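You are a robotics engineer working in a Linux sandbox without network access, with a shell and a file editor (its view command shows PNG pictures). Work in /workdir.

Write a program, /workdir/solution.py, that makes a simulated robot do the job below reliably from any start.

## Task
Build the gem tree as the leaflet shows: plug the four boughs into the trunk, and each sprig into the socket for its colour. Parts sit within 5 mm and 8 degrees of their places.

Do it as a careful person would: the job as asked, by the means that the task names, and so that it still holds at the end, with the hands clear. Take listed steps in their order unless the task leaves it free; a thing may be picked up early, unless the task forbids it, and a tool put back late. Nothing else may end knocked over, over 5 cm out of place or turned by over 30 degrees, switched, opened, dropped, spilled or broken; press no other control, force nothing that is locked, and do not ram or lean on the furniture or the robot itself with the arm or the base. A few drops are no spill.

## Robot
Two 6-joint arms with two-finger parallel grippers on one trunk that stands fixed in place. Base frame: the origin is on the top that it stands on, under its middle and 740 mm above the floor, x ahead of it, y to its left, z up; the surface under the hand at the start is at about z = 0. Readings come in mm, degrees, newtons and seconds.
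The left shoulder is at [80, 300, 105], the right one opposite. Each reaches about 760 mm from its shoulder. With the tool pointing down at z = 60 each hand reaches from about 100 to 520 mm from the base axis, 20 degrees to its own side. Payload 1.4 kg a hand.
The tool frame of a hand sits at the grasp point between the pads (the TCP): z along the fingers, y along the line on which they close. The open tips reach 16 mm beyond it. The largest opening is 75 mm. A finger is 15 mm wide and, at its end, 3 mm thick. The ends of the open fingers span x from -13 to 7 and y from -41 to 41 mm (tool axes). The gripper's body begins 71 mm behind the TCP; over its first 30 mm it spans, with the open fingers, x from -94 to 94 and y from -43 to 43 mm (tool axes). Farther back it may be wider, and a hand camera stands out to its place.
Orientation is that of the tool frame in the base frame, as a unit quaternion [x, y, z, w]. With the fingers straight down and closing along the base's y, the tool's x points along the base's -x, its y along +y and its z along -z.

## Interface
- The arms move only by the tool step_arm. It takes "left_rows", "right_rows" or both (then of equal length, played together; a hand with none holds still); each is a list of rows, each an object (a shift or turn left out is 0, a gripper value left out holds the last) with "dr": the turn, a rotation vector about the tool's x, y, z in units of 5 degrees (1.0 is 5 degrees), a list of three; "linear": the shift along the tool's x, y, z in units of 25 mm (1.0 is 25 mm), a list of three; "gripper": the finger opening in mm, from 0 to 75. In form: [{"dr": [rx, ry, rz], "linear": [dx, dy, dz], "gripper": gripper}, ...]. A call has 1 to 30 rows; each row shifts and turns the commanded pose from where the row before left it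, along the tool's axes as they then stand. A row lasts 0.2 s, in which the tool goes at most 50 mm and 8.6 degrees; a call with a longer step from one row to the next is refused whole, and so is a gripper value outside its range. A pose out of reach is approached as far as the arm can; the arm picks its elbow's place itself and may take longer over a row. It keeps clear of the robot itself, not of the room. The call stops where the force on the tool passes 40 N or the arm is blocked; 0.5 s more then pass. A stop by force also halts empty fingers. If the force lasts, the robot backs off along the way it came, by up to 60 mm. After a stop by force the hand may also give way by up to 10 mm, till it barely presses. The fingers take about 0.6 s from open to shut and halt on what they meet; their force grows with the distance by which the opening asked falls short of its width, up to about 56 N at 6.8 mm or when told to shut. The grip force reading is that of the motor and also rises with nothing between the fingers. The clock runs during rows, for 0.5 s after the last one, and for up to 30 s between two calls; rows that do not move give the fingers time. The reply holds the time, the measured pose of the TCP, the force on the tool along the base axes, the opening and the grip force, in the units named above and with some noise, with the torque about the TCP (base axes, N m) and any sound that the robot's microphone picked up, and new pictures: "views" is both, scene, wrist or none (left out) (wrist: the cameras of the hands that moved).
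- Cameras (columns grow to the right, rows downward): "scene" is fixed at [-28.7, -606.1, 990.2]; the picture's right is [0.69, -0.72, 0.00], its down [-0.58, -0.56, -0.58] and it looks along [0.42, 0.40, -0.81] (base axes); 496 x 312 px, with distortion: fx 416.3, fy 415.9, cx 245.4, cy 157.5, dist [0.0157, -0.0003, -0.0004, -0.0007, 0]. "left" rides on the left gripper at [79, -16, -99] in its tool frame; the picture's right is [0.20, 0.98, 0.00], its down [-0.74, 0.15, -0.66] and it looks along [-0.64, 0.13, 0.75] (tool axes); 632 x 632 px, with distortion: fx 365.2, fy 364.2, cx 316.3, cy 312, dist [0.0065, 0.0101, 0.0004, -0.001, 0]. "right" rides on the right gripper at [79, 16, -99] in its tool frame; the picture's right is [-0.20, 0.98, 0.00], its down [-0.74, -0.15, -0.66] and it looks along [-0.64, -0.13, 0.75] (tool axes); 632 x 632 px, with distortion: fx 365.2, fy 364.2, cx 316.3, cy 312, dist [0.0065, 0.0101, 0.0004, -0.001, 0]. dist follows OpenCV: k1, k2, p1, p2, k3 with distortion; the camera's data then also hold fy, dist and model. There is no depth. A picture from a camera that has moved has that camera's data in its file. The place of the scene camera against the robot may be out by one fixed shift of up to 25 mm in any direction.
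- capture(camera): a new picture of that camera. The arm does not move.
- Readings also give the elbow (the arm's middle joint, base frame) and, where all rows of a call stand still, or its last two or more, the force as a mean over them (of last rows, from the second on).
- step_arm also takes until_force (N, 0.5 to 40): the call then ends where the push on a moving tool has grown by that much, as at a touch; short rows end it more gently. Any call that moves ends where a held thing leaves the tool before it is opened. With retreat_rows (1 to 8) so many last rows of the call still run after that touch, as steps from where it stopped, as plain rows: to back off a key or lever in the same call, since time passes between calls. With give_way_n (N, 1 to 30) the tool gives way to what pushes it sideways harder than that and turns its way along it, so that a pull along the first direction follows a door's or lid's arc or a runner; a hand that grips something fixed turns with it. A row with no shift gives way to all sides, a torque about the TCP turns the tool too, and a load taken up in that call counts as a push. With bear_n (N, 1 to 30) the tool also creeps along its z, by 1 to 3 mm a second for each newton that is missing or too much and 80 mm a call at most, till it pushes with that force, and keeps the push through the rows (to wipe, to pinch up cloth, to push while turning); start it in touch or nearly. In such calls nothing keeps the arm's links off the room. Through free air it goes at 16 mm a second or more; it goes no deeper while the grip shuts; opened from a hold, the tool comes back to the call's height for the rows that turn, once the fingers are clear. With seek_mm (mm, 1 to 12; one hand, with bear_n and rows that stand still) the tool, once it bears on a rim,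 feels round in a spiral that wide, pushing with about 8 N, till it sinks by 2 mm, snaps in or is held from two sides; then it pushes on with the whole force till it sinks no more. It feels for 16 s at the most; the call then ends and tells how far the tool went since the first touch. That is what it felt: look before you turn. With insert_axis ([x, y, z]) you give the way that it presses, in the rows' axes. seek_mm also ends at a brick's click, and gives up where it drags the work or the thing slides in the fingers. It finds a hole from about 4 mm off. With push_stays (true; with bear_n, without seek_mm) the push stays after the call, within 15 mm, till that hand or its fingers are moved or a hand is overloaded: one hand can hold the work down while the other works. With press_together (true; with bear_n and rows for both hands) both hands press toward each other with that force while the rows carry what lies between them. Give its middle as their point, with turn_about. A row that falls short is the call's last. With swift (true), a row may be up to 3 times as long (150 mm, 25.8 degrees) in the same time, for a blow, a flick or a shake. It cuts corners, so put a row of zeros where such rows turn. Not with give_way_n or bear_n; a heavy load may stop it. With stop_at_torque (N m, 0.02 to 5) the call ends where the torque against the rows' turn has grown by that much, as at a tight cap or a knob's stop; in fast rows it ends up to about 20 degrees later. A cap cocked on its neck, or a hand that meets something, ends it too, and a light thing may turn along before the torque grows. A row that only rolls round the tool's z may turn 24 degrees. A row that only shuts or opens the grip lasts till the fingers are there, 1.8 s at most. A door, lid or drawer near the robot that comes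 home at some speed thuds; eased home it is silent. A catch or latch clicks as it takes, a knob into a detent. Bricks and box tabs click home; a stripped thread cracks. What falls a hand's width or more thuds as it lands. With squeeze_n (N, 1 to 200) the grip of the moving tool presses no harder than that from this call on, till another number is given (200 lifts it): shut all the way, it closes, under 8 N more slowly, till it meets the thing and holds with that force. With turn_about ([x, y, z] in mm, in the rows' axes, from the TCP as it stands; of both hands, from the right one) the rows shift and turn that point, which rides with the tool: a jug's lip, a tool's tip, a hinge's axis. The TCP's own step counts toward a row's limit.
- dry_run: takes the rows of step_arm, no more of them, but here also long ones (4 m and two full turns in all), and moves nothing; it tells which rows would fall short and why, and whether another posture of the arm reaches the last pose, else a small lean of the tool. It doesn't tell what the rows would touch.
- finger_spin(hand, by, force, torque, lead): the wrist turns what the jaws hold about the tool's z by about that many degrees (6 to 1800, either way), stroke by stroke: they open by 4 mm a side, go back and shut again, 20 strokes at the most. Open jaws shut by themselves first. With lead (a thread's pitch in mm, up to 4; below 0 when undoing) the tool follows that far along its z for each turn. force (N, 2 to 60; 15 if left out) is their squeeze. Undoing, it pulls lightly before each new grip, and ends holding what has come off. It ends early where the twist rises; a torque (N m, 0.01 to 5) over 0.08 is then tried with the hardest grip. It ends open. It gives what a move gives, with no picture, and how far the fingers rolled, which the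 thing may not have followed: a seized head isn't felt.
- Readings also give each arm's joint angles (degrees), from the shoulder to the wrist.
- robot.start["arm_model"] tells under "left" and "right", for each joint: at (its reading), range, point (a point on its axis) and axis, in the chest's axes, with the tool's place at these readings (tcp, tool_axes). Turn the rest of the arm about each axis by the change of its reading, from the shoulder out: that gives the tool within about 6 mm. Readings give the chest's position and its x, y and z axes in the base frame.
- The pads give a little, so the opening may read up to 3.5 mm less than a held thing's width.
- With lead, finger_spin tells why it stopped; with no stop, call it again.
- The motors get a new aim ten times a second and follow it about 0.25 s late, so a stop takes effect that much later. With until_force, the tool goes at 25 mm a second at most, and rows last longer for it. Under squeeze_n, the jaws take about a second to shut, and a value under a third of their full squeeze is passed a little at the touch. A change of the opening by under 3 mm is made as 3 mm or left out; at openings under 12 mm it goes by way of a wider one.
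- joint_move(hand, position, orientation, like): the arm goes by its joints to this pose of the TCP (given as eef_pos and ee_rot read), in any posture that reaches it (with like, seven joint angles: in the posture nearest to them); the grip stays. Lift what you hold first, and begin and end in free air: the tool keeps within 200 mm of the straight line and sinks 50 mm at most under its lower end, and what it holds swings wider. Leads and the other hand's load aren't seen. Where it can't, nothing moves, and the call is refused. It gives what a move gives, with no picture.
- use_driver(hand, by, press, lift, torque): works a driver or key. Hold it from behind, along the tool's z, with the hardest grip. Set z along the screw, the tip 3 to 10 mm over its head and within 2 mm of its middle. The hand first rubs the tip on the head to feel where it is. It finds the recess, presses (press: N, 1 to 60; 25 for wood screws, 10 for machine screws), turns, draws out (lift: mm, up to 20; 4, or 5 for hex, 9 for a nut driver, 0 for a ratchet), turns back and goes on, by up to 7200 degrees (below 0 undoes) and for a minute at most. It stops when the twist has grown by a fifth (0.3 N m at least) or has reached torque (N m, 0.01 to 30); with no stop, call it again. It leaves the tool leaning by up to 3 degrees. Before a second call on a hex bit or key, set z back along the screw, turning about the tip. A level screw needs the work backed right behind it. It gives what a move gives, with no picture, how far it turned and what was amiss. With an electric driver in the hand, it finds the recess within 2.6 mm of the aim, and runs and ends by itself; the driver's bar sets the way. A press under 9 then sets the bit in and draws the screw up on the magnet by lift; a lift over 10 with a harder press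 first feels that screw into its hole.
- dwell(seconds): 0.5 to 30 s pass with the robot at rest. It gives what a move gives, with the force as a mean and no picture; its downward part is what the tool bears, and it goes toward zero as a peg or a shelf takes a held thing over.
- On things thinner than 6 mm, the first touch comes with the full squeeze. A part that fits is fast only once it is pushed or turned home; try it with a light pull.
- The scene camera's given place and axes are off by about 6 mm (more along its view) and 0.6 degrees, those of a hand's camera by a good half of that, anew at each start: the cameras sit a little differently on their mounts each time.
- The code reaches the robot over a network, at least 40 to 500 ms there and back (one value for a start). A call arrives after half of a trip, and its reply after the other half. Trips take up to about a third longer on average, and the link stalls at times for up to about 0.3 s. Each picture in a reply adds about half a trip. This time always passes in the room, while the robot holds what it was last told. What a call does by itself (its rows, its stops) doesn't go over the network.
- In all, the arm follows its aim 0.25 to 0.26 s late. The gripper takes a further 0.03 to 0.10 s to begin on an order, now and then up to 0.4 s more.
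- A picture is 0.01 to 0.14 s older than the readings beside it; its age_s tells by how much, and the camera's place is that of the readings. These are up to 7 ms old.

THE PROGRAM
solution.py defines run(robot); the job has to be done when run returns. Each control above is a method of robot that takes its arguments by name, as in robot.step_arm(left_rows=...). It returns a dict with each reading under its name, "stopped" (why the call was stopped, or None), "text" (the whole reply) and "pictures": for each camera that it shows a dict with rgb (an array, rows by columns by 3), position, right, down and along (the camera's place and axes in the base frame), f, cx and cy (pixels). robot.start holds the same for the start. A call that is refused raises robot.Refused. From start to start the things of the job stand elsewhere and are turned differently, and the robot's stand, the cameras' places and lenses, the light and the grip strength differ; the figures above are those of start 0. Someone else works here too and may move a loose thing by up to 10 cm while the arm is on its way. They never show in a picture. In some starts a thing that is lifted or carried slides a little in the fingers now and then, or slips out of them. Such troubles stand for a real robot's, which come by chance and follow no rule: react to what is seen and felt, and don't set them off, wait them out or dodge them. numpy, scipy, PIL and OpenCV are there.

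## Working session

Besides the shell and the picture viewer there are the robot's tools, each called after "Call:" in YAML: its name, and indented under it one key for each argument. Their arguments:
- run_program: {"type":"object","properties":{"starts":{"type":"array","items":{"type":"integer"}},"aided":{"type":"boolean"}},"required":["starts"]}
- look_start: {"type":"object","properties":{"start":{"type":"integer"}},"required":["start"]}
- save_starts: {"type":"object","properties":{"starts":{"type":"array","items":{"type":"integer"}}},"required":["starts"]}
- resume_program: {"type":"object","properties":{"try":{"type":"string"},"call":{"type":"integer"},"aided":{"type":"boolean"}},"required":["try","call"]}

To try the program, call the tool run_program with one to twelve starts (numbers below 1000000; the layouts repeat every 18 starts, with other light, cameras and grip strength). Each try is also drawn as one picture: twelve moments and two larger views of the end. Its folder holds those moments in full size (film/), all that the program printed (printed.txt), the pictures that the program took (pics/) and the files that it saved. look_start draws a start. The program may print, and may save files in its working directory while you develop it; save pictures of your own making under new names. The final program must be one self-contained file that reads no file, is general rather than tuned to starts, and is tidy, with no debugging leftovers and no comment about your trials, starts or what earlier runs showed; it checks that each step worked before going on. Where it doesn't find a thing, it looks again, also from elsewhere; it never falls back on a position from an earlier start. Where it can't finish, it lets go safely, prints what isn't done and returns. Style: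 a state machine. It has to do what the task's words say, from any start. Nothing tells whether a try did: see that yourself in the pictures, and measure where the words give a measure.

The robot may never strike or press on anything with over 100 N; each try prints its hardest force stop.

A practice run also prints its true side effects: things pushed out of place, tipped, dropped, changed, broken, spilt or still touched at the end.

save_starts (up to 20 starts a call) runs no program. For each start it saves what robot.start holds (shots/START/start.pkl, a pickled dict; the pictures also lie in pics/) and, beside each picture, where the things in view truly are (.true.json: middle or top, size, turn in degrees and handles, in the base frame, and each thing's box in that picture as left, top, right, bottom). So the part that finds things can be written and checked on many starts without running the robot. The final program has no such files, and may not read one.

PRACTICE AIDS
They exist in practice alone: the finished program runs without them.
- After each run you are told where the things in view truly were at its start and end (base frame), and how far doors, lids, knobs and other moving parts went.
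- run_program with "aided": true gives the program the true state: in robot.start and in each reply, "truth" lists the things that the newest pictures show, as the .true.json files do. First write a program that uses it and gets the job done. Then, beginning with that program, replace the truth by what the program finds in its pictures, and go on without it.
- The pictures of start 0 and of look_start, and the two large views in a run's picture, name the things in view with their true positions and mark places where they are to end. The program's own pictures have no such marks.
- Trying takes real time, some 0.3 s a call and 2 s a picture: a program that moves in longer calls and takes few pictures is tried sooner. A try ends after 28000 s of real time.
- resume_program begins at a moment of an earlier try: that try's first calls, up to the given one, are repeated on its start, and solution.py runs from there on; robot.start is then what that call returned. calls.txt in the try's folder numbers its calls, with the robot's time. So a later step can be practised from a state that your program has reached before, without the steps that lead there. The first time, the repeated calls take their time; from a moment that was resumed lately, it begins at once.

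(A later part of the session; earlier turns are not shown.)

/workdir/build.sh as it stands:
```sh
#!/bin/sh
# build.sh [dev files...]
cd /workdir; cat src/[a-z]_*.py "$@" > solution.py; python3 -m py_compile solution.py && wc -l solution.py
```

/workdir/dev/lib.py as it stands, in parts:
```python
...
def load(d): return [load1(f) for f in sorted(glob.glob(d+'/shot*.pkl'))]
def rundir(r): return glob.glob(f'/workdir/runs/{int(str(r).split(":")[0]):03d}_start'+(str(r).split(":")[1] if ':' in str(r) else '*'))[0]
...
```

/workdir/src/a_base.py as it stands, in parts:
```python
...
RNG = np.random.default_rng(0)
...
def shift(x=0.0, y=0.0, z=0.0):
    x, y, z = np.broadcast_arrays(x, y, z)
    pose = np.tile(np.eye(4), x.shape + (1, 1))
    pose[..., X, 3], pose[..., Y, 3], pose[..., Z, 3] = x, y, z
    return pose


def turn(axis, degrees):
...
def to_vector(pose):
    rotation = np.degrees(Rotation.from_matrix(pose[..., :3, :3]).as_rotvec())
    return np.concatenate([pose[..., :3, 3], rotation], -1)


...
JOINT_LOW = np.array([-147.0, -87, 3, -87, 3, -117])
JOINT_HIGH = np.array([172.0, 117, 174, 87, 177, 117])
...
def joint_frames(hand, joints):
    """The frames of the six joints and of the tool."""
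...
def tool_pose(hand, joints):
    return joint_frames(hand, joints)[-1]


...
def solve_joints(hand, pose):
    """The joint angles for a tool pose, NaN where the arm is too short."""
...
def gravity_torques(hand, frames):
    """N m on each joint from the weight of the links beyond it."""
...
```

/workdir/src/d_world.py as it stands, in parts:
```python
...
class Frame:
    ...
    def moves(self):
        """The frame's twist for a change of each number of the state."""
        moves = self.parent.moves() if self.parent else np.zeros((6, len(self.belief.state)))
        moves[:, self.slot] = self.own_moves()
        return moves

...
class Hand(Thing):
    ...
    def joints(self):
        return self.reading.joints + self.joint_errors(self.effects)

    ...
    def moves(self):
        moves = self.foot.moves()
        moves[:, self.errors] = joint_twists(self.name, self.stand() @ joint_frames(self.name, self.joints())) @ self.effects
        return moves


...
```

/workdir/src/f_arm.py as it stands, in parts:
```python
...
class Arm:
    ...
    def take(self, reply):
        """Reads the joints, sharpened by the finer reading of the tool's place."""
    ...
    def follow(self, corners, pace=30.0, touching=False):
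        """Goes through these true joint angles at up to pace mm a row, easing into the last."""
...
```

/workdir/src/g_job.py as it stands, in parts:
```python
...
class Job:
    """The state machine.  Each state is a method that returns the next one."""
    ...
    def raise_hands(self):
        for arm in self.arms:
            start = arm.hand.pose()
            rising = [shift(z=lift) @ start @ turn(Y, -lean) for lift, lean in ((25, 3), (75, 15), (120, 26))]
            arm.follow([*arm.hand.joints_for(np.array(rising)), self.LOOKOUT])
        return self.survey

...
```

```bash
cd /workdir/dev && cat > t2.py <<'E'
from lib import *
M=pickle.load(open(rundir('14:30')+'/moves.pkl','rb'))
M=[m for m in M if m['hand']=='left' and len(m['aims'])>2]
for m in M[-42:-10]:
    print(m['state'][:7].ljust(7),m['t'],len(m['aims']),'q',m['after'].round(0),'dq',(m['after']-m['before'])[1:4].round(1),'lag',(m['aims'][-1]-m['after']).round(1),'sh',m['lag'][1],'el',m['lag'][2])
E
python3 t2.py; grep -A40 "^reach t=978" ../runs/014_start30/log.txt | cut -c1-200 | tail -32
```

```text
grasp   996.0 3 q [ 12.  -4. 127.  33.  69. -43.] dq [ 0.3 -0.2 -0. ] lag [-0.2  2.  -0.1 -1.6  0.5 -1.4] sh [ 1.7  -0.16  0.66] el [ 8.11 -1.25  0.44]
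grasp   997.4 3 q [ 13.  -4. 127.  33.  68. -43.] dq [ 0.  -0.3  0.1] lag [ 0.   2.1 -0.1 -1.7  0.6 -1.4] sh [ 1.77 -0.16  0.67] el [ 7.9  -1.25  0.45]
grasp   1001.6 7 q [ 12.  -4. 127.  33.  69. -43.] dq [-0.   0.  -0.1] lag [ 0.3  2.   0.1 -2.1  1.  -1.4] sh [ 1.86 -0.16  0.67] el [ 7.65 -1.25  0.45]
lift    1003.6 6 q [ 12.  -6. 122.  38.  68. -43.] dq [-1.6 -4.3  5.7] lag [ 0.4  0.5  0.4 -1.7  0.5 -1.4] sh [ 1.86 -0.16  0.67] el [ 7.65 -1.25  0.45]
lift    1007.5 7 q [ 12.  -6. 122.  38.  68. -43.] dq [-0.2 -0.  -0. ] lag [ 0.4  0.7  0.4 -1.7  0.5 -1.4] sh [ 1.86 -0.16  0.67] el [ 7.65 -1.25  0.45]
bring   1011.6 15 q [ 37.  18.  42.  87.  73. -32.] dq [ 24.2 -79.9  48.1] lag [ 1.4 -1.2  5.1 -3.   1.1 -0.5] sh [ 1.86 -0.16  0.67] el [ 7.65 -1.25  0.45]
hover   1015.5 7 q [ 39.  15.  57.  79.  73. -30.] dq [-3.5 15.  -7.8] lag [ 1.1 -1.5  4.4 -3.1  1.1 -0.7] sh [ 1.28 -0.17  0.67] el [ 9.09 -1.35  0.45]
align   1019.2 6 q [ 39.  11.  67.  72.  73. -30.] dq [-3.6  9.7 -6.5] lag [ 0.8 -1.3  3.9 -3.1  0.7 -1.1] sh [ 1.08 -0.17  0.68] el [ 9.57 -1.36  0.47]
enter   1027.5 5 q [ 38.   9.  71.  69.  72. -31.] dq [-1.6  3.2 -3. ] lag [ 0.4 -0.2  4.  -2.9  0.6 -1. ] sh [ 0.96 -0.17  0.68] el [ 9.98 -1.35  0.48]
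enter   1032.7 14 q [ 38.   9.  72.  71.  72. -31.] dq [-0.1  0.5  1.7] lag [ 0.6 -0.2  3.4 -3.8  0.9 -0.8] sh [ 0.96 -0.17  0.68] el [ 9.98 -1.35  0.48]
enter   1034.2 3 q [ 39.   9.  73.  71.  72. -31.] dq [ 0.4  0.7 -0.5] lag [ 1.1  0.6  3.6 -4.8  0.6 -0.6] sh [ 0.96 -0.17  0.68] el [ 9.98 -1.35  0.48]
push_ho 1035.6 3 q [ 39.   9.  74.  69.  72. -31.] dq [-0.7  1.6 -1.2] lag [ 1.1 -0.4  3.  -4.4  0.5 -1.1] sh [ 0.96 -0.17  0.68] el [ 9.98 -1.35  0.48]
push_ho 1037.2 4 q [ 39.   8.  75.  68.  72. -31.] dq [-0.5  1.4 -0.9] lag [ 1.   0.3  3.6 -5.   0.7 -1.1] sh [ 0.96 -0.17  0.68] el [ 9.98 -1.35  0.48]
push_ho 1040.4 4 q [ 39.   7.  78.  67.  72. -31.] dq [-1.5  2.1 -1.8] lag [ 0.7  0.1  3.5 -5.1  0.  -1. ] sh [ 0.96 -0.17  0.68] el [ 9.98 -1.35  0.48]
recover 1044.2 7 q [ 39.   7.  78.  67.  72. -31.] dq [-0.  0. -0.] lag [ 0.7  0.2  3.5 -5.   0.  -1. ] sh [ 0.96 -0.17  0.68] el [ 9.98 -1.35  0.48]
recover 1046.4 7 q [ 38.  10.  69.  73.  72. -31.] dq [ 2.7 -8.9  6. ] lag [ 0.7  0.3  2.3 -1.6  0.8 -0.8] sh [ 0.96 -0.17  0.68] el [ 9.98 -1.35  0.48]
hover   1048.1 4 q [ 37.  12.  63.  75.  71. -30.] dq [ 2.3 -5.7  2.1] lag [ 0.5  0.1  2.7 -2.   0.3 -0.5] sh [ 0.96 -0.17  0.68] el [ 9.98 -1.35  0.48]
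align   1058.4 4 q [ 39.  10.  69.  71.  72. -30.] dq [-1.7  5.9 -3.7] lag [ 1.1 -0.9  3.5 -2.5  1.  -0.6] sh [ 0.88 -0.17  0.68] el [10.   -1.35  0.48]
enter   1065.8 5 q [ 38.   9.  72.  69.  72. -30.] dq [-0.7  3.5 -2.6] lag [ 0.7 -0.9  3.3 -2.9  0.6 -1.1] sh [ 0.88 -0.17  0.68] el [10.01 -1.35  0.48]
push_ho 1067.2 3 q [ 38.   9.  74.  68.  72. -30.] dq [-0.4  1.5 -1.2] lag [ 0.7 -0.9  3.5 -3.   0.6 -1.1] sh [ 0.88 -0.17  0.68] el [10.01 -1.35  0.48]
push_ho 1068.6 3 q [ 38.   8.  76.  66.  72. -30.] dq [-0.7  1.8 -1.4] lag [ 0.6 -0.7  3.6 -3.1  0.6 -1.1] sh [ 0.88 -0.17  0.68] el [10.01 -1.35  0.48]
release 1073.7 4 q [ 38.   8.  76.  66.  72. -30.] dq [-0.   0.1 -0. ] lag [ 0.6 -0.7  3.5 -3.1  0.6 -1.1] sh [ 0.88 -0.17  0.68] el [10.01 -1.35  0.48]
release 1075.7 6 q [ 38.  11.  67.  73.  72. -30.] dq [ 2.6 -8.8  6.1] lag [ 0.7  0.3  2.5 -1.7  0.7 -0.8] sh [ 0.88 -0.17  0.68] el [10.01 -1.35  0.48]
release 1077.7 6 q [ 38.  15.  56.  81.  72. -31.] dq [  4.3 -11.5   7.9] lag [ 0.8 -0.4  3.7 -2.4  0.7 -0.7] sh [ 0.88 -0.17  0.68] el [10.01 -1.35  0.48]
reach   1092.5 24 q [ 16. -12. 128.  22. 118.  26.] dq [-26.7  72.  -58.8] lag [ 0.2  0.5  2.1 -4.   1.1 -1.4] sh [ 0.71 -0.17  0.67] el [10.19 -1.36  0.47]
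grasp   1095.9 5 q [ 16.  -9. 133.  14. 118.  26.] dq [ 2.6  5.6 -7.8] lag [ 0.3  2.   1.8 -4.6  0.8 -2.1] sh [ 1.05 -0.17  0.67] el [10.02 -1.37  0.47]
grasp   1097.7 5 q [ 16.  -7. 137.   9. 118.  26.] dq [ 1.9  3.6 -5.4] lag [-0.3  2.4  1.4 -4.7  0.1 -1.8] sh [ 1.32 -0.17  0.67] el [ 9.77 -1.38  0.47]
grasp   1100.6 3 q [ 16.  -6. 137.   7. 118.  26.] dq [ 0.8  0.1 -1.5] lag [-0.2  2.2  0.9 -4.6  0.4 -2.2] sh [ 1.57 -0.17  0.68] el [ 9.44 -1.38  0.46]
grasp   1110.0 7 q [ 16.  -6. 137.   6. 118.  25.] dq [ 0.  -0.1 -0.1] lag [ 0.2  2.2  0.4 -3.5  0.4 -1.9] sh [ 2.09 -0.17  0.69] el [ 8.77 -1.39  0.49]
lift    1112.0 6 q [ 16.  -8. 133.  13. 118.  25.] dq [-2.6 -3.8  6.3] lag [ 0.2  0.7  0.4 -3.3  0.5 -1.6] sh [ 2.09 -0.17  0.69] el [ 8.77 -1.39  0.49]
lift    1115.8 7 q [ 16.  -9. 133.  12. 118.  25.] dq [-0. -0. -0.] lag [ 0.2  0.7  0.5 -3.3  0.5 -1.6] sh [ 2.09 -0.17  0.69] el [ 8.77 -1.39  0.49]
bring   1120.7 20 q [ 27.  18.  53.  60.  74. -22.] dq [ 26.4 -80.   47.8] lag [ 1.3 -0.3  3.2 -2.4  0.4 -1.4] sh [ 2.09 -0.17  0.69] el [ 8.77 -1.39  0.49]
     slide miss [ 5.3 -1.   4. ] F [-1.7 -1.  -0.3]
     slide miss [ 4.4 -0.3  2.7] F [-2.6 -0.2 -0.4]
     slide miss [ 2.8 -0.   2.1] F [-0.1 -0.2 -1.1]
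lift t=1002 real=984 left open 40.3
     slide miss [-0.3  0.3 -0.5] F [ 0.1  0.3 -0.8]
   pic 137l all 0.82/298 part 0.93/49 holder 0.80/42 tip [ -13.9 -158.9 -157.4] rot [-0.4 -0.1  0. ] slid [ 2.2 -1.3  1.1  0.9 -0.2 -0.8] doubt 0.72
bring t=1008 real=991 left open 40.0
   pic 138l all 0.91/641 part 0.97/48 holder 0.84/184 tip [-16.8  -4.4  66.3] rot [-1.8 -4.4 -0. ] slid [ 2.2 -0.8  1.1  1.5 -0.3 -1.1] doubt 0.75
hover t=1013 real=996 left open 40.0
   pic 139l all 0.91/723 part 0.91/49 holder 0.86/185 tip [-4.7  3.  25. ] rot [ 0.1 -0.2 -0. ] slid [ 2.3 -0.5  1.4  1.6 -0.9 -1.2] doubt 0.67
align t=1017 real=1001 left open 40.0
     slide miss [-2.2  1.4 -2. ] F [ 1.1 -1.3  1.5]
     slide miss [-1.2  0.5 -1.6] F [ 0.8 -0.2  0.5]
     slide miss [-1.3  0.6 -1. ] F [-0.1 -1.   1.9]
     slide miss [-1.3  0.6 -0.9] F [-0.4 -0.8  0.8]
     slide miss [-0.1 -0.6  0.5] F [ 1.2 -0.7  1.1]
   pic 140l all 0.92/767 part 0.95/39 holder 0.88/187 tip [-0.5 -0.3  3.1] rot [ 0.2 -0.4 -0. ] slid [ 2.3 -0.4  1.5  1.7 -0.8 -1.5] doubt 0.73
enter t=1025 real=1009 left open 40.0
     slide miss [-1.3 -0.  -8.1] F [0.4 0.  3.2]
   pic 141l all 0.93/786 part 0.90/39 holder 0.89/192 tip [-2.4  0.7  0.2] rot [-0.7 -1.3  0. ] slid [ 2.2 -0.3  1.5  1.9 -1.  -1.5] doubt 0.78
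     stir [-2.4  0.6  1. ] -> [ 4.1 -6.5 -3.4]
     slide miss [ 4.2 -4.8 -0.5] F [-0.3  1.8  0.8]
push_home t=1034 real=1029 left open 40.0
     slide miss [ 4.6 -4.9 -0.3] F [0.  0.2 1.7]
     slide miss [ 5.5 -5.3 -3.5] F [-0.1  0.7  3.3]
   pic 142l all 0.90/680 part 0.93/27 holder 0.85/151 tip [  6.4  -6.3 -16. ] rot [1.  1.3 0. ] slid [ 2.1 -0.2  1.1  1.6 -1.8 -1.4] doubt 0.81
     slide miss [ 6.5 -6.  -5.7] F [-0.6  0.8  3.6]
   pic 143l all 0.90/697 part 0.93/27 holder 0.87/155 tip [  6.6  -6.8 -16.1] rot [ 1.8  0.4 -0. ] slid [ 2.5  0.3  0.9  2.1 -3.  -1.7] doubt 0.84
  SETBACK the orange sprig didn't go home
recover t=1042 real=1048 left open 40.0
     slide miss [-1.5  1.9  1.8] F [-0.9  0.3 -1.8]
hover t=1046 real=1058 left open 40.0
```

```bash
cd /workdir/dev && cat > t2.py <<'E'
from lib import *
for r,h in (('14:30','left'),('14:25','left'),('14:25','right')):
  M=pickle.load(open(rundir(r)+'/moves.pkl','rb'))
  M=[m for m in M if m['hand']==h and m['state']=='bring' and len(m['aims'])>5]
  print(r,h)
  for m in M:
    g=gravity_torques(h,joint_frames(h,m['after']))
    print(m['t'],'q',m['after'].round(0),'lag',(m['aims'][-1]-m['after']).round(1),'tq',g[1:4].round(1),'rest',m['lag'][:,0].round(1),'g',m['lag'][1:5,1].round(2))
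E
python3 t2.py
```

```text
14:30 left
366.2 q [32. -3. 80. 64. 82. -8.] lag [ 0.2  0.3 -0.5  0.1  0.2  0.1] tq [4.9 5.3 1.1] rest [ 0.2 -0.   0.  -0.3 -0.2  0.1] g [-0.04  0.01  0.11 -0.04]
427.0 q [46. 18. 54. 69. 93.  1.] lag [-0.3  0.5 -0.5 -0.4 -0.2 -0.3] tq [7.5 5.1 1.1] rest [-0.   0.1 -0.2 -0.   0.1 -0.1] g [-0.02  0.01  0.09 -0.11]
483.7 q [51. 16. 54. 79. 95.  6.] lag [ 0.3  0.9 -1.4  0.8  0.3  0.2] tq [7.  4.8 0.9] rest [-0.1 -0.2 -0.2 -0.  -0.1 -0.1] g [ 0.01  0.01  0.17 -0.14]
540.1 q [29. 27. 36. 86. 87. -4.] lag [ 0.3  0.1 -0.1  0.  -0.3  0.3] tq [8.1 4.5 0.9] rest [-0.1 -0.2 -0.4 -0.   0.  -0.1] g [ 0.    0.06  0.14 -0.18]
591.1 q [ 55.  39.  22.  78. 105.  16.] lag [ 0.5 -0.3  0.9 -0.5  0.6  0.4] tq [9.4 4.5 1.1] rest [-0.1 -0.3 -0.  -0.1 -0.  -0.2] g [-0.    0.03  0.16 -0.18]
649.8 q [ 22.  14.  54.  87.  79. -18.] lag [ 0.6 -0.2  3.1 -2.4  0.6 -1.2] tq [6.4 4.6 0.8] rest [ 0.4 -0.2  1.7 -1.1  0.7  0.2] g [-0.01 -0.01  0.18 -0.24]
718.9 q [38. 38. 26. 71. 86. -3.] lag [ 1.1 -2.8  9.2 -5.6  1.  -0.6] tq [9.6 4.8 1.2] rest [ 0.8  1.8  1.4 -2.9  0.8 -0.7] g [-0.02 -0.06  0.26 -0.24]
846.3 q [ 28.  34.  25.  79.  74. -19.] lag [ 1.1 -2.4  7.9 -4.4  0.3 -1.2] tq [8.7 4.4 1.1] rest [ 0.4  2.   4.6 -3.2  0.3 -1.1] g [-0.14 -0.63 -0.02 -0.22]
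928.1 q [49. 27. 28. 87. 94.  5.] lag [ 0.4 -2.3  7.7 -4.3  0.2 -1.5] tq [7.8 4.2 1. ] rest [-1.7  0.2  8.1 -2.6 -0.3 -3. ] g [-0.15 -0.99 -0.06 -0.02]
1011.6 q [ 37.  18.  42.  87.  73. -32.] lag [ 1.4 -1.2  5.1 -3.   1.1 -0.5] tq [6.8 4.4 0.9] rest [ 0.3  1.9  7.6 -2.1  0.5 -1.4] g [-0.16 -1.25 -0.13  0.08]
1120.7 q [ 27.  18.  53.  60.  74. -22.] lag [ 1.3 -0.3  3.2 -2.4  0.4 -1.4] tq [7.6 5.2 1.2] rest [ 0.3  2.1  8.8 -3.4  0.4 -1.6] g [-0.17 -1.39 -0.24  0.13]
14:25 left
255.9 q [ 25. -10. 111.  33.  43. -38.] lag [ 0.2  0.3  0.2 -0.2 -0.5 -0.3] tq [4.4 5.8 1.1] rest [ 0.4  0.1 -0.  -0.1  0.3  0.4] g [-0.04  0.02 -0.07  0.01]
395.5 q [ 40.  -5.  82.  63.  77. -14.] lag [ 0.1  0.4 -0.6  0.2 -0.2  0.1] tq [4.6 5.3 1.1] rest [ 0.1  0.1  0.1 -0.3  0.1  0.3] g [ 0.04 -0.01 -0.02 -0.08]
449.2 q [ 60.  33.  29.  81. 102.  17.] lag [ 0.4  0.4  0.1 -0.2  0.6  0. ] tq [8.9 4.6 1. ] rest [ 0.1  0.   0.3 -0.5  0.1  0.2] g [ 0.01 -0.03  0.07 -0.05]
511.1 q [38. 22. 47. 77. 83. -8.] lag [ 0.2  0.8 -0.9  0.4  0.   0.1] tq [7.8 4.9 1. ] rest [ 0.1  0.4  0.2 -0.2  0.2  0. ] g [-0.02 -0.07  0.05 -0.09]
573.2 q [64. 28. 36. 86. 98. 12.] lag [ 0.2 -0.1  1.3 -1.2  0.6  0.3] tq [8.2 4.5 0.9] rest [ 0.   0.6  0.3 -0.6  0.  -0. ] g [-0.04 -0.06  0.05 -0.09]
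637.0 q [ 71.  22.  50.  66. 104.  16.] lag [-0.1  0.   0.7 -0.9  0.2  0. ] tq [8.1 5.1 1.1] rest [-0.1  0.7  0.4 -0.4  0.   0.1] g [-0.04 -0.11  0.03 -0.13]
692.7 q [  6.  19.  53.  85.  42. -93.] lag [-0.   0.7 -0.4 -0.2 -0.4 -0.2] tq [7.2 4.7 0.7] rest [ 0.1  0.6  1.  -1.1 -0.1  0.1] g [-0.06 -0.12  0.07 -0.11]
760.2 q [ 42.  35.  27.  80.  79. -14.] lag [ 0.4  0.4  0.1 -0.3  0.6  0.5] tq [9.  4.6 1.1] rest [ 0.1  0.7  0.1 -0.3  0.1  0.2] g [-0.05 -0.09 -0.13 -0.07]
818.9 q [ 45.  15.  53.  72.  67. -26.] lag [ 0.3  0.9 -1.1  0.4  0.2  0.5] tq [6.9 4.9 1.1] rest [ 0.2  0.3  0.4 -0.5  0.2  0.2] g [-0.05 -0.06 -0.09 -0.1 ]
887.2 q [60. 19. 43. 86. 86. -7.] lag [ 0.4  0.3  0.  -0.3 -0.3  0. ] tq [6.9 4.5 1. ] rest [ 0.1  0.4  1.  -0.5  0.1  0.2] g [-0.05 -0.13 -0.04 -0.1 ]
947.0 q [ 48.  10.  54.  85.  73. -27.] lag [ 0.6  0.5 -0.5  0.1 -0.3 -0.2] tq [5.8 4.5 0.9] rest [ 0.3  0.3  0.9 -0.5  0.2  0.2] g [-0.04 -0.14 -0.04 -0.11]
1002.4 q [ 36.  15.  56.  61.  65. -23.] lag [ 0.4  0.8 -0.5  0.1 -0.7 -0.3] tq [7.2 5.2 1.2] rest [ 0.4  0.1  1.1 -0.6  0.3  0.2] g [-0.04 -0.12 -0.07 -0.13]
1058.9 q [ 75.  10.  55.  85. 119.  50.] lag [ 0.4  0.6 -0.6  0.2  0.7  0.6] tq [5.9 4.5 0.9] rest [ 0.2  0.5  0.7 -0.2  0.2  0.1] g [-0.03 -0.12 -0.06 -0.15]
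1119.1 q [52. 26. 34. 81. 91.  3.] lag [ 0.5  0.5  0.  -0.3 -0.3  0.4] tq [7.8 4.5 1.1] rest [ 0.3  0.2  0.6 -0.1  0.3  0.3] g [-0.03 -0.1  -0.1  -0.13]
14:25 right
116.1 q [  56.   21.   48.   85.  107. -113.] lag [ 0.3  0.3 -0.2 -0.4  0.7 -0.6] tq [7.5 4.7 0.8] rest [-0.1 -0.  -0.2 -0.1 -0.1  0. ] g [ 0.02  0.03 -0.03 -0.04]
182.6 q [ 50.  11.  54.  85. 105.  61.] lag [ 0.5 -0.2  0.2 -0.5  0.8  0.6] tq [6.1 4.6 0.9] rest [-0.  -0.   0.1 -0.2  0.2 -0.1] g [-0.02  0.04 -0.03 -0.07]
247.2 q [ 40.  28.  32.  85. 116.  53.] lag [ 0.3 -0.5  0.3 -0.7  0.6  0.3] tq [8.1 4.4 1. ] rest [-0.   0.  -0.1 -0.   0.1 -0.1] g [-0.01  0.03 -0.07 -0.07]
330.9 q [54. -1. 70. 85. 93.  6.] lag [ 0.6 -0.6 -0.2  0.2 -0.1 -0.3] tq [4.5 4.7 0.8] rest [-0.1  0.1  0.1 -0.1  0.1 -0.2] g [-0.02  0.01 -0.11 -0.08]
```

```bash
cd /workdir/dev && cat > t2.py <<'E'
from lib import *
for r,h,a,b in (('14:30','left',585,625),('14:30','left',712,742),('14:25','left',445,462)):
  M=pickle.load(open(rundir(r)+'/moves.pkl','rb'))
  for m in [m for m in M if m['hand']==h and a<m['t']<b and norm(m['after']-m['before'])>.5]:
    d=tool_pose(h,m['aims'][-1])[:3,3]-tool_pose(h,m['after'])[:3,3]
    sh=np.array([80,300,105]);P=tool_pose(h,m['aims'])[:,:3,3]
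    print(m['state'][:6],m['t'],'q',m['after'].round(0),'min elbow',m['aims'][:,2].min().round(1),'max pitch',m['aims'][:,3].max().round(1),'far',norm(P-sh,axis=1).max().round(),'lag',(m['aims'][-1]-m['after']).round(1),d.round(1))
  print()
E
python3 t2.py; grep -n "dry\|short" ../runs/014_start30/calls.txt | head -3;  sed -n 255,262p ../runs/014_start30/calls.txt
```

```text
lift 585.5 q [-14.  -1. 121.  29.  59. -46.] min elbow 121.3 max pitch 29.0 far 335.0 lag [-0.  -1.3 -0.1 -0.1 -0.   0. ] [1.4 0.3 8.4]
bring 591.1 q [ 55.  39.  22.  78. 105.  16.] min elbow 22.7 max pitch 77.9 far 511.0 lag [ 0.5 -0.3  0.9 -0.5  0.6  0.4] [-2.  -1.9 -1.4]
bring 592.3 q [ 55.  39.  21.  79. 105.  16.] min elbow 22.7 max pitch 77.9 far 511.0 lag [ 0.4 -0.6  1.6 -0.7  0.6  0.4] [-2.  -1.5 -2. ]
hover 595.9 q [ 55.  38.  41.  60. 106.  15.] min elbow 22.5 max pitch 77.2 far 552.0 lag [-0.2  0.3  0.5 -0.3  0.2 -0.2] [ 2.4  1.  -5.4]
align 599.5 q [ 55.  36.  50.  53. 106.  15.] min elbow 42.4 max pitch 58.8 far 535.0 lag [ 0.3 -1.4  1.4 -1.2  0.7 -0.1] [-1.   0.7  6.4]
align 600.9 q [ 55.  35.  51.  53. 106.  15.] min elbow 51.3 max pitch 52.3 far 533.0 lag [ 0.2 -1.2  0.6 -0.7  0.3 -0. ] [-1.2 -0.1  8.2]
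align 602.1 q [ 55.  35.  50.  53. 106.  15.] min elbow 50.3 max pitch 52.5 far 535.0 lag [-0.  -1.  -0.1 -0.6  0.2  0.1] [ 1.1  0.2 11.1]
enter 605.7 q [ 55.  35.  54.  50. 106.  15.] min elbow 52.2 max pitch 51.7 far 532.0 lag [ 0.3 -1.7  1.8 -1.4  0.3 -0.1] [-2.7 -0.2  6.7]
push_h 607.1 q [ 55.  34.  57.  48. 106.  15.] min elbow 56.3 max pitch 48.6 far 530.0 lag [ 0.1 -1.2  0.8 -0.6  0.3 -0. ] [-1.2  0.9  7.3]
push_h 608.5 q [ 55.  33.  59.  46. 106.  15.] min elbow 58.8 max pitch 46.6 far 529.0 lag [-0.  -0.9  0.9 -0.6  0.2 -0. ] [-0.2  1.6  3.1]
releas 613.9 q [ 55.  34.  51.  52. 106.  15.] min elbow 50.0 max pitch 53.4 far 533.0 lag [ 0.2  0.8 -1.   0.9  0.2 -0. ] [-0.4 -0.8 -3.1]
releas 615.9 q [ 55.  37.  39.  61. 106.  15.] min elbow 38.4 max pitch 61.4 far 536.0 lag [ 0.   0.7 -0.6  0.7  0.2  0.1] [ 0.3  0.3 -4.2]
reach 623.0 q [ 33. -49. 136.  71. 103.  32.] min elbow 41.9 max pitch 71.5 far 527.0 lag [ 0.5 -0.5  0.5  0.8  0.5  0.9] [-3.8  2.3 -2.3]

lift 713.8 q [-23. -26. 139.  48.  52. -67.] min elbow 138.6 max pitch 45.0 far 217.0 lag [ 0.8  1.8  0.  -2.5  0.6 -0.8] [ 8.6  2.1 -4.2]
bring 718.9 q [38. 38. 26. 71. 86. -3.] min elbow 35.1 max pitch 69.6 far 525.0 lag [ 1.1 -2.8  9.2 -5.6  1.  -0.6] [ -1.1  -7.2 -16.6]
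hover 722.1 q [38. 40. 25. 71. 86. -3.] min elbow 30.5 max pitch 67.0 far 533.0 lag [ 0.8 -3.6  8.5 -5.6  0.  -1.5] [-1.9 -5.9 -5.4]
align 726.0 q [38. 32. 45. 59. 86. -3.] min elbow 31.7 max pitch 65.7 far 535.0 lag [ 0.7 -1.9  5.  -4.1  0.5 -1. ] [-1.3 -4.6 -5.7]
align 727.2 q [37. 31. 45. 60. 86. -3.] min elbow 49.6 max pitch 56.3 far 519.0 lag [ 0.4 -1.5  4.3 -3.3  0.2 -1. ] [-0.4 -2.9 -6.1]
align 728.6 q [37. 31. 45. 59. 86. -3.] min elbow 48.3 max pitch 55.8 far 525.0 lag [ 0.7 -0.2  3.7 -3.   0.6 -0.9] [  0.7  -6.  -14.3]
align 731.1 q [37. 31. 44. 60. 86. -3.] min elbow 48.3 max pitch 56.3 far 523.0 lag [ 0.7 -0.9  4.4 -3.3  0.5 -0.9] [ -0.6  -5.2 -11.9]
align 732.3 q [38. 31. 46. 59. 86. -3.] min elbow 49.4 max pitch 56.0 far 521.0 lag [ 0.6 -0.9  4.  -3.   0.5 -0.9] [ -0.7  -4.  -11.1]
align 735.1 q [37. 32. 44. 60. 86. -3.] min elbow 48.0 max pitch 56.7 far 522.0 lag [ 0.4 -0.5  4.4 -3.1  0.2 -1. ] [  0.9  -3.6 -16.1]
align 736.5 q [37. 31. 45. 60. 86. -3.] min elbow 49.0 max pitch 56.7 far 522.0 lag [ 0.4 -1.5  4.  -3.2  0.5 -0.9] [ 0.4 -2.  -4.9]
align 737.8 q [37. 31. 44. 60. 86. -3.] min elbow 47.9 max pitch 56.3 far 524.0 lag [ 0.7 -0.3  4.1 -3.4  0.2 -0.9] [  1.   -6.9 -15.5]
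align 739.0 q [37. 31. 44. 60. 86. -3.] min elbow 48.9 max pitch 56.7 far 522.0 lag [ 0.6 -1.   4.8 -3.4  0.5 -0.9] [ -0.7  -4.  -14.1]

bring 449.2 q [ 60.  33.  29.  81. 102.  17.] min elbow 28.9 max pitch 80.4 far 487.0 lag [ 0.4  0.4  0.1 -0.2  0.6  0. ] [-0.7 -2.5 -3.7]
hover 453.3 q [ 60.  35.  41.  67. 102.  17.] min elbow 30.2 max pitch 78.9 far 512.0 lag [ 0.3  0.5  0.8 -1.2  0.6 -0.4] [ 1.5 -3.7 -6.2]
align 457.3 q [ 61.  33.  51.  60. 103.  17.] min elbow 42.2 max pitch 65.6 far 511.0 lag [ 0.3 -0.6  0.4 -0.5  0.9  0. ] [-0.   0.1  3.7]
align 458.6 q [ 61.  33.  51.  60. 103.  17.] min elbow 50.1 max pitch 60.1 far 508.0 lag [ 0.1 -0.6 -0.6  0.1  0.5 -0.1] [0.3 0.6 9. ]
align 461.3 q [ 60.  33.  50.  60. 103.  17.] min elbow 49.9 max pitch 60.2 far 508.0 lag [-0.1 -0.7 -0.4 -0.1 -0.1 -0.4] [0.8 0.9 8.6]

255 562.4 s step_arm
256 568.9 s step_arm
257 570.1 s step_arm
258 572.3 s step_arm
259 573.9 s step_arm
260 575.1 s step_arm
261 576.7 s step_arm
262 579.7 s step_arm
```

```bash
cd /workdir/dev && sed -i "s/for r,h,a,b in .*/for r,h,a,b in (('14:30','left',620,655),('14:25','left',540,580)):/" t2.py && python3 t2.py; grep -A22 "^reach t=617" ../runs/014_start30/log.txt | cut -c1-200
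```

```text
reach 623.0 q [ 33. -49. 136.  71. 103.  32.] min elbow 41.9 max pitch 71.5 far 527.0 lag [ 0.5 -0.5  0.5  0.8  0.5  0.9] [-3.8  2.3 -2.3]
grasp 626.4 q [ 34. -51. 144.  65. 104.  31.] min elbow 138.3 max pitch 69.5 far 105.0 lag [ 0.9 -0.5  0.5 -0.1  0.8  0.5] [-0.7  0.5 -1.7]
grasp 628.0 q [ 34. -52. 147.  62. 104.  32.] min elbow 145.9 max pitch 63.5 far 111.0 lag [ 0.6 -0.4  1.4 -0.9  0.9  0.7] [-0.1  1.1 -5.6]
grasp 630.9 q [ 34. -51. 148.  62. 104.  33.] min elbow 149.1 max pitch 61.0 far 113.0 lag [ 0.3 -0.9  2.3 -1.5  0.9  0.3] [ 0.2  2.3 -9. ]
grasp 632.3 q [ 34. -52. 148.  62. 103.  32.] min elbow 149.5 max pitch 60.7 far 114.0 lag [ 0.6 -0.6  2.4 -1.6  1.3  0.3] [ -0.2   2.8 -10.1]
lift 642.2 q [ 32. -49. 141.  67. 103.  31.] min elbow 143.3 max pitch 65.5 far 110.0 lag [ 1.6 -0.8  2.7 -1.7  1.5  1. ] [ -0.6   1.1 -11. ]
lift 645.9 q [ 33. -49. 140.  67. 103.  31.] min elbow 143.3 max pitch 65.5 far 104.0 lag [ 1.2 -1.1  2.8 -1.7  1.4  0.7] [ -0.5   1.9 -11. ]
bring 649.8 q [ 22.  14.  54.  87.  79. -18.] min elbow 56.8 max pitch 84.9 far 374.0 lag [ 0.6 -0.2  3.1 -2.4  0.6 -1.2] [  3.8  -2.7 -11. ]
hover 653.7 q [ 23.  11.  73.  70.  80. -18.] min elbow 57.9 max pitch 84.1 far 376.0 lag [ 0.9 -0.7  3.  -2.9  1.1 -1.1] [ 1.5 -3.  -8.4]

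releas 541.0 q [38. 15. 67. 63. 82. -9.] min elbow 66.3 max pitch 63.5 far 429.0 lag [ 0.   0.7 -0.4  0.1  0.   0. ] [ 1.4 -1.5 -3. ]
reach 547.6 q [ 31. -19. 125.  42.  78. -18.] min elbow 68.8 max pitch 62.3 far 425.0 lag [-0.2  0.3  0.6 -1.1  0.3 -0.2] [ 2.9  0.4 -3. ]
grasp 551.4 q [ 32. -14. 130.  33.  79. -18.] min elbow 127.1 max pitch 39.3 far 278.0 lag [ 0.2  1.   0.4 -0.8  0.4  0.4] [ 0.8 -0.6 -5.6]
grasp 553.1 q [ 32. -13. 133.  28.  79. -18.] min elbow 131.5 max pitch 30.6 far 280.0 lag [ 0.   0.9  0.5 -1.   0.  -0. ] [ 0.5 -0.3 -5.6]
grasp 556.4 q [ 32. -13. 134.  27.  79. -18.] min elbow 134.3 max pitch 26.6 far 281.0 lag [ 0.   1.   0.4 -1.1  0.2 -0. ] [ 1.4 -0.3 -5.5]
lift 564.1 q [ 32. -14. 130.  32.  79. -18.] min elbow 129.1 max pitch 32.6 far 283.0 lag [ 0.1 -0.  -1.   0.2 -0.   0. ] [ 3.3 -2.6  6.1]
bring 573.2 q [64. 28. 36. 86. 98. 12.] min elbow 36.9 max pitch 84.5 far 448.0 lag [ 0.2 -0.1  1.3 -1.2  0.6  0.3] [ 1.1 -2.6 -3.7]
hover 577.4 q [ 66.  32.  43.  76. 103.  22.] min elbow 37.0 max pitch 83.8 far 470.0 lag [ 0.1  1.1 -0.2 -0.6  0.6  0.5] [ 2.7 -4.4 -5.9]

reach t=617 real=592 left open 46.7 purple sprig grip [-0. -0. 32.] tilt 24
   pic 85l all 0.84/283 part 0.96/22 off [-21.    0.5 -49.2   0.2  -0.1  -0.4]
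grasp t=624 real=597 left open 52.8
     slide miss [-0.6 -0.4  0.7] F [ 1.3 -0.5  0.7]
     slide miss [ 0.2  0.6 -3.3] F [1.2 0.9 1.3]
   pic 86l all 0.80/213 part 0.94/26 off [-2.9 -0.7 -6.9  0.4 -0.   0.2]
     slide miss [ 0.2  1.  -6. ] F [2.3 0.4 1.1]
     slide miss [ 0.3  1.9 -5.7] F [-0.4  0.3  1.4]
     slide miss [ 0.3  1.3 -5. ] F [-0.4 -1.   0.5]
     slide miss [ 0.1  1.1 -5.2] F [-0.7  0.1  0.6]
     slide miss [ 0.1  0.9 -5.2] F [-1.  -0.7 -0.3]
     slide miss [ 0.1  1.  -5.1] F [-0.1 -0.9 -0.8]
lift t=640 real=606 left open 41.3
     slide miss [-0.5 -1.1 -5.5] F [-0.4 -0.1 -1.6]
   pic 87l all 0.82/301 part 0.96/44 holder 0.88/85 tip [115.8 233.5 -93.3] rot [1.7 0.3 0. ] slid [-2.1 -0.2 -4.8  0.7 -0.7 -0.1] doubt 0.65
bring t=646 real=612 left open 41.0
   pic 88l all 0.92/587 part 0.97/44 holder 0.95/106 tip [13.1 28.1 89.1] rot [-0.8  0.6 -0. ] slid [-1.9 -0.  -4.7  0.7 -1.2  0.2] doubt 0.73
hover t=651 real=617 left open 41.0
   pic 89l all 0.91/559 part 0.98/45 holder 0.94/146 tip [ 0.9  5.7 25.2] rot [-0.5  0.9  0. ] slid [-1.8  0.  -4.5  0.8 -1.6  0.2] doubt 0.68
align t=655 real=621 left open 41.0
     slide miss [ 3.8 -2.5 -1.5] F [ 2.7 -0.1  0. ]
     slide miss [ 1.4 -0.7 -2.5] F [ 0.3  0.8 -0.3]
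     slide miss [ 1.9 -0.7 -2.4] F [-0.6  0.1  0.5]
```

```bash
cd /workdir && cat > dev/exp_short.py <<'E'

def run(robot):
    np.set_printoptions(precision=1,suppress=True,linewidth=200)
    j=Job(robot);j.raise_hands();arm=j.arms[0]
    def rows(poses,first):
        P=np.concatenate([first[None],poses]);return [{"linear":(s[:3]/25).tolist(),"dr":(s[3:]/5).tolist()} for s in to_vector(inv(P[:-1])@P[1:])]
    def go(poses,first,tag,**k):
        r=robot.step_arm(right_rows=rows(poses,first),**k);print(tag,'want',poses[-1][:3,3],'is',r['right_eef_pos'],r['right_joint angles'],'stopped',r['stopped'],'|',[l for l in r['text'].split('\n') if not l.startswith(('left','right','t:','chest'))],list(r.keys()) if tag=='a' else '');return r
    arm.follow([[0,-10,40,60,90,0]]);P0=tool_pose('right',arm.aim)
    up=shift(z=np.arange(1,9)*10.)@P0
    d=robot.dry_run(right_rows=rows(up,P0));print({k:v for k,v in d.items() if k!='pictures'})
    go(P0[None],P0,'a');go(up,P0,'up');go(up[-1:],up[-1],'still');go(np.concatenate([up[::-1][1:],P0[None]]),up[-1],'back')
    r=robot.dwell(seconds=1);print(r['right_eef_pos'])
    r=go(P0[None],P0,'still')
    arm.take(r);arm.aim=arm.joints.copy();arm.follow([j.LOOKOUT,[-30,-45,130,71,103,32]]);P0=tool_pose('right',arm.aim)
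    dn=shift(z=-np.arange(1,7)*8.)@P0
    d=robot.dry_run(right_rows=rows(dn,P0));print(d['text'])
    go(P0[None],P0,'b');go(dn,P0,'down');go(dn[-1:],dn[-1],'still');go(np.concatenate([dn[::-1][1:],P0[None]]),dn[-1],'back')
E
./build.sh dev/exp_short.py
```

```text
1798 solution.py
```

Call:
run_program:
  starts: [20]

```text
start 20: the program ran to its end; ended at 31 s after 16 calls; force stops 0; side effects: none; picture: runs/015_start20/film.png
truly, at the start (base frame, mm): copper trunk on its stone middle [389.0, -39.0, 100.0], turned -117.0 degrees; long copper bough middle [337.0, -249.0, 36.0], turned -94.0 degrees; long copper bough middle [501.0, -260.0, 36.0], turned -94.0 degrees; short copper bough middle [419.0, -257.0, 37.0], turned 86.0 degrees; short copper bough middle [582.0, -268.0, 37.0], turned 86.0 degrees; yellow citrine sprig middle [348.0, 206.0, 36.0], turned -96.0 degrees; purple amethyst sprig middle [227.0, 218.0, 36.0], turned -96.0 degrees; green aventurine sprig middle [409.0, 200.0, 36.0], turned -96.0 degrees; green aventurine sprig middle [281.0, 152.0, 36.0], turned -96.0 degrees; purple amethyst sprig middle [475.0, 253.0, 36.0], turned -96.0 degrees; green aventurine sprig middle [293.0, 272.0, 36.0], turned -96.0 degrees; green aventurine sprig middle [342.0, 146.0, 36.0], turned -96.0 degrees; red garnet sprig middle [469.0, 194.0, 36.0], turned -96.0 degrees; orange carnelian sprig middle [220.0, 159.0, 36.0], turned -96.0 degrees; orange carnelian sprig middle [415.0, 259.0, 36.0], turned -96.0 degrees; red garnet sprig middle [287.0, 212.0, 36.0], turned -96.0 degrees
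truly, at the end (base frame, mm): copper trunk on its stone middle [389.0, -39.0, 100.0], turned -117.0 degrees; long copper bough middle [337.0, -249.0, 36.0], turned -94.0 degrees; long copper bough middle [501.0, -260.0, 36.0], turned -94.0 degrees; short copper bough middle [419.0, -257.0, 37.0], turned 86.0 degrees; short copper bough middle [582.0, -268.0, 37.0], turned 86.0 degrees; yellow citrine sprig middle [348.0, 206.0, 36.0], turned -96.0 degrees; purple amethyst sprig middle [227.0, 218.0, 36.0], turned -96.0 degrees; green aventurine sprig middle [409.0, 200.0, 36.0], turned -96.0 degrees; green aventurine sprig middle [281.0, 152.0, 36.0], turned -96.0 degrees; purple amethyst sprig middle [475.0, 253.0, 36.0], turned -96.0 degrees; green aventurine sprig middle [342.0, 146.0, 36.0], turned -96.0 degrees; red garnet sprig middle [469.0, 194.0, 36.0], turned -96.0 degrees; orange carnelian sprig middle [220.0, 159.0, 36.0], turned -96.0 degrees; orange carnelian sprig middle [415.0, 259.0, 36.0], turned -96.0 degrees; red garnet sprig middle [287.0, 212.0, 36.0], turned -96.0 degrees; orange carnelian sprig middle [354.0, 266.0, 36.0], turned -96.0 degrees
{'stopped': None, 'text': "right hand would fall short: row 2, 3, 4, 5, 6, 7, 8 (row 2: the arm can't take that pose from this posture; short by 7.0 mm and 0.0 degrees; no clear posture reaches the last pose from here; it does with the tool turned by [0.0, -30.0, 0.0] degrees about the base axes)", 'right hand would fall short': "row 2, 3, 4, 5, 6, 7, 8 (row 2: the arm can't take that pose from this posture; short by 7.0 mm and 0.0 degrees; no clear posture reaches the last pose from here; it does with the tool turned by [0.0, -30.0, 0.0] degrees about the base axes)"}
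a want [ 348.3 -299.   567.2] is [348.0, -299.3, 563.4] [0.0, -9.5, 0.0, 39.6, 59.8, 89.7, -0.1] stopped None | [] ['stopped', 'text', 't', 'left_eef_pos', 'left_ee_rot', 'left_force', 'left_mean force', 'left_wrist_torque', 'left_opening', 'left_finger_force', 'left_joint angles', 'left_elbow', 'right_eef_pos', 'right_ee_rot', 'right_force', 'right_mean force', 'right_wrist_torque', 'right_opening', 'right_finger_force', 'right_joint angles', 'right_elbow', "right joints allow a turn about the tool's z of", 'chest position', 'chest axes', 'pictures']
up want [ 348.3 -299.   647.2] is [347.5, -299.2, 582.8] [0.0, 1.1, 0.0, 17.5, 69.9, 89.7, -0.1] stopped None | [] 
still want [ 348.3 -299.   647.2] is [347.6, -299.2, 582.9] [0.0, 1.1, 0.0, 17.4, 69.8, 89.7, -0.1] stopped None | [] 
back want [ 348.3 -299.   567.2] is [347.5, -298.9, 499.2] [0.1, -27.7, 0.0, 77.9, 39.5, 89.8, -0.1] stopped None | [] 
[347.9, -298.7, 498.5]
still want [ 348.3 -299.   567.2] is [347.9, -298.7, 498.4] [0.1, -27.7, 0.0, 78.0, 39.5, 89.8, -0.1] stopped None | [] 
every row is in reach
b want [ 172.  -383.2  136.4] is [176.0, -382.9, 137.7] [-30.2, -45.0, 0.0, 130.3, 69.5, 102.6, 32.3] stopped None | [] 
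down want [ 172.  -383.2   88.4] is [176.3, -383.5, 89.8] [-30.4, -47.9, 0.0, 142.1, 60.5, 102.5, 32.2] stopped None | [] 
still want [ 172.  -383.2   88.4] is [176.8, -383.7, 89.7] [-30.4, -47.8, 0.0, 142.1, 60.3, 102.4, 32.2] stopped None | [] 
back want [ 172.  -383.2  136.4] is [177.2, -383.3, 133.5] [-30.2, -45.5, 0.0, 131.5, 68.3, 102.6, 32.7] stopped None | []
```

```bash
cd /workdir && cat > dev/exp_short.py <<'E'

import pickle
def run(robot):
    np.set_printoptions(precision=1,suppress=True,linewidth=200)
    j=Job(robot);j.raise_hands();arm=j.arms[0];j.arms[1].follow([j.PARKED])
    def rows(poses,first):
        P=np.concatenate([first[None],poses]);return [{"linear":(s[:3]/25).tolist(),"dr":(s[3:]/5).tolist()} for s in to_vector(inv(P[:-1])@P[1:])]
    out=[]
    q0=np.array([20,-30,110,60,90,0.]);arm.follow([q0]);q0=arm.aim;P0=tool_pose('right',q0)
    n=0
    while n<500:
        x,y,z,h,p,l=RNG.uniform([20,-400,25,-120,0,-20],[330,100,160 if n%3 else 300,150,70,20])
        T=shift(x,y,z)@turn(Z,h)@turn(X,l)@turn(Y,180-p);q=solve_joints('right',T)
        if np.isnan(q).any() or np.minimum(q-JOINT_LOW,JOINT_HIGH-q).min()<1: continue
        if n%3 and norm(T[:2,3]-[60,-300])>190: continue
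        n+=1;Q=q0+(q-q0)*(1-(1-np.arange(1,31)/30)**1.7)[:,None]
        try: t=robot.dry_run(right_rows=rows(tool_pose('right',Q),P0))['text']
        except robot.Refused as e: t='REF '+str(e)
        out.append((Q,t))
    pickle.dump(out,open('dry.pkl','wb'))
    arm.follow([[0,-10,40,60,90,0]]);P0=tool_pose('right',arm.aim)
    r=robot.step_arm(right_rows=rows(shift(z=np.arange(1,4)*10.)@P0,P0));print(r['text'],list(r))
E
./build.sh dev/exp_short.py
```

```text
1802 solution.py
```

Call:
run_program:
  starts: [20]

```text
start 20: the program ran to its end; ended at 116 s after 506 calls; force stops 0; side effects: none; picture: runs/016_start20/film.png
truly, at the start (base frame, mm): copper trunk on its stone middle [389.0, -39.0, 100.0], turned -117.0 degrees; long copper bough middle [337.0, -249.0, 36.0], turned -94.0 degrees; long copper bough middle [501.0, -260.0, 36.0], turned -94.0 degrees; short copper bough middle [419.0, -257.0, 37.0], turned 86.0 degrees; short copper bough middle [582.0, -268.0, 37.0], turned 86.0 degrees; yellow citrine sprig middle [348.0, 206.0, 36.0], turned -96.0 degrees; purple amethyst sprig middle [227.0, 218.0, 36.0], turned -96.0 degrees; green aventurine sprig middle [409.0, 200.0, 36.0], turned -96.0 degrees; green aventurine sprig middle [281.0, 152.0, 36.0], turned -96.0 degrees; purple amethyst sprig middle [475.0, 253.0, 36.0], turned -96.0 degrees; green aventurine sprig middle [293.0, 272.0, 36.0], turned -96.0 degrees; green aventurine sprig middle [342.0, 146.0, 36.0], turned -96.0 degrees; red garnet sprig middle [469.0, 194.0, 36.0], turned -96.0 degrees; orange carnelian sprig middle [220.0, 159.0, 36.0], turned -96.0 degrees; orange carnelian sprig middle [415.0, 259.0, 36.0], turned -96.0 degrees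; red garnet sprig middle [287.0, 212.0, 36.0], turned -96.0 degrees
truly, at the end (base frame, mm): copper trunk on its stone middle [389.0, -39.0, 100.0], turned -117.0 degrees; long copper bough middle [337.0, -249.0, 36.0], turned -94.0 degrees; long copper bough middle [501.0, -260.0, 36.0], turned -94.0 degrees; short copper bough middle [419.0, -257.0, 37.0], turned 86.0 degrees; short copper bough middle [582.0, -268.0, 37.0], turned 86.0 degrees; yellow citrine sprig middle [348.0, 206.0, 36.0], turned -96.0 degrees; purple amethyst sprig middle [227.0, 218.0, 36.0], turned -96.0 degrees; green aventurine sprig middle [409.0, 200.0, 36.0], turned -96.0 degrees; green aventurine sprig middle [281.0, 152.0, 36.0], turned -96.0 degrees; purple amethyst sprig middle [475.0, 253.0, 36.0], turned -96.0 degrees; green aventurine sprig middle [293.0, 272.0, 36.0], turned -96.0 degrees; green aventurine sprig middle [342.0, 146.0, 36.0], turned -96.0 degrees; red garnet sprig middle [469.0, 194.0, 36.0], turned -96.0 degrees; orange carnelian sprig middle [220.0, 159.0, 36.0], turned -96.0 degrees; orange carnelian sprig middle [415.0, 259.0, 36.0], turned -96.0 degrees; red garnet sprig middle [287.0, 212.0, 36.0], turned -96.0 degrees
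t: 115.8
left_eef_pos: [178.1, 417.5, 313.9]
left_ee_rot: [-0.351, 0.843, 0.154, 0.379]
left_force: [0.1, 0.1, 0.4]
left_wrist_torque: [-0.01, -0.01, 0.03]
left_opening: 74.9
left_finger_force: 0.1
left_joint angles: [-45.5, -38.4, 0.0, 91.6, 78.5, 89.4, -0.1]
left_elbow: [-40.9, 197.1, 311.9]
right_eef_pos: [348.0, -302.0, 583.6]
right_ee_rot: [0.002, 0.696, -0.004, 0.718]
right_force: [-0.7, -0.2, -0.3]
right_wrist_torque: [-0.01, -0.01, -0.02]
right_opening: 74.9
right_finger_force: 0.1
right_joint angles: [-0.2, 0.3, 0.0, 19.3, 68.6, 90.3, -0.1]
right_elbow: [81.2, -299.9, 369.1]
right hand out of reach, approached as far as the arm can: row 2 (row 2: the arm can't take that pose from this posture; short by 7.0 mm and 0.0 degrees)
right joints allow a turn about the tool's z of: [20.0, -20.0]
chest position: [-0.1, -0.1, 105.1]
chest axes: [[1.0, 0.0, 0.0], [0.0, 1.0, 0.0], [0.0, 0.0, 1.0]] ['stopped', 'text', 't', 'left_eef_pos', 'left_ee_rot', 'left_force', 'left_wrist_torque', 'left_opening', 'left_finger_force', 'left_joint angles', 'left_elbow', 'right_eef_pos', 'right_ee_rot', 'right_force', 'right_wrist_torque', 'right_opening', 'right_finger_force', 'right_joint angles', 'right_elbow', 'right hand out of reach, approached as far as the arm can', "right joints allow a turn about the tool's z of", 'chest position', 'chest axes', 'pictures']
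```

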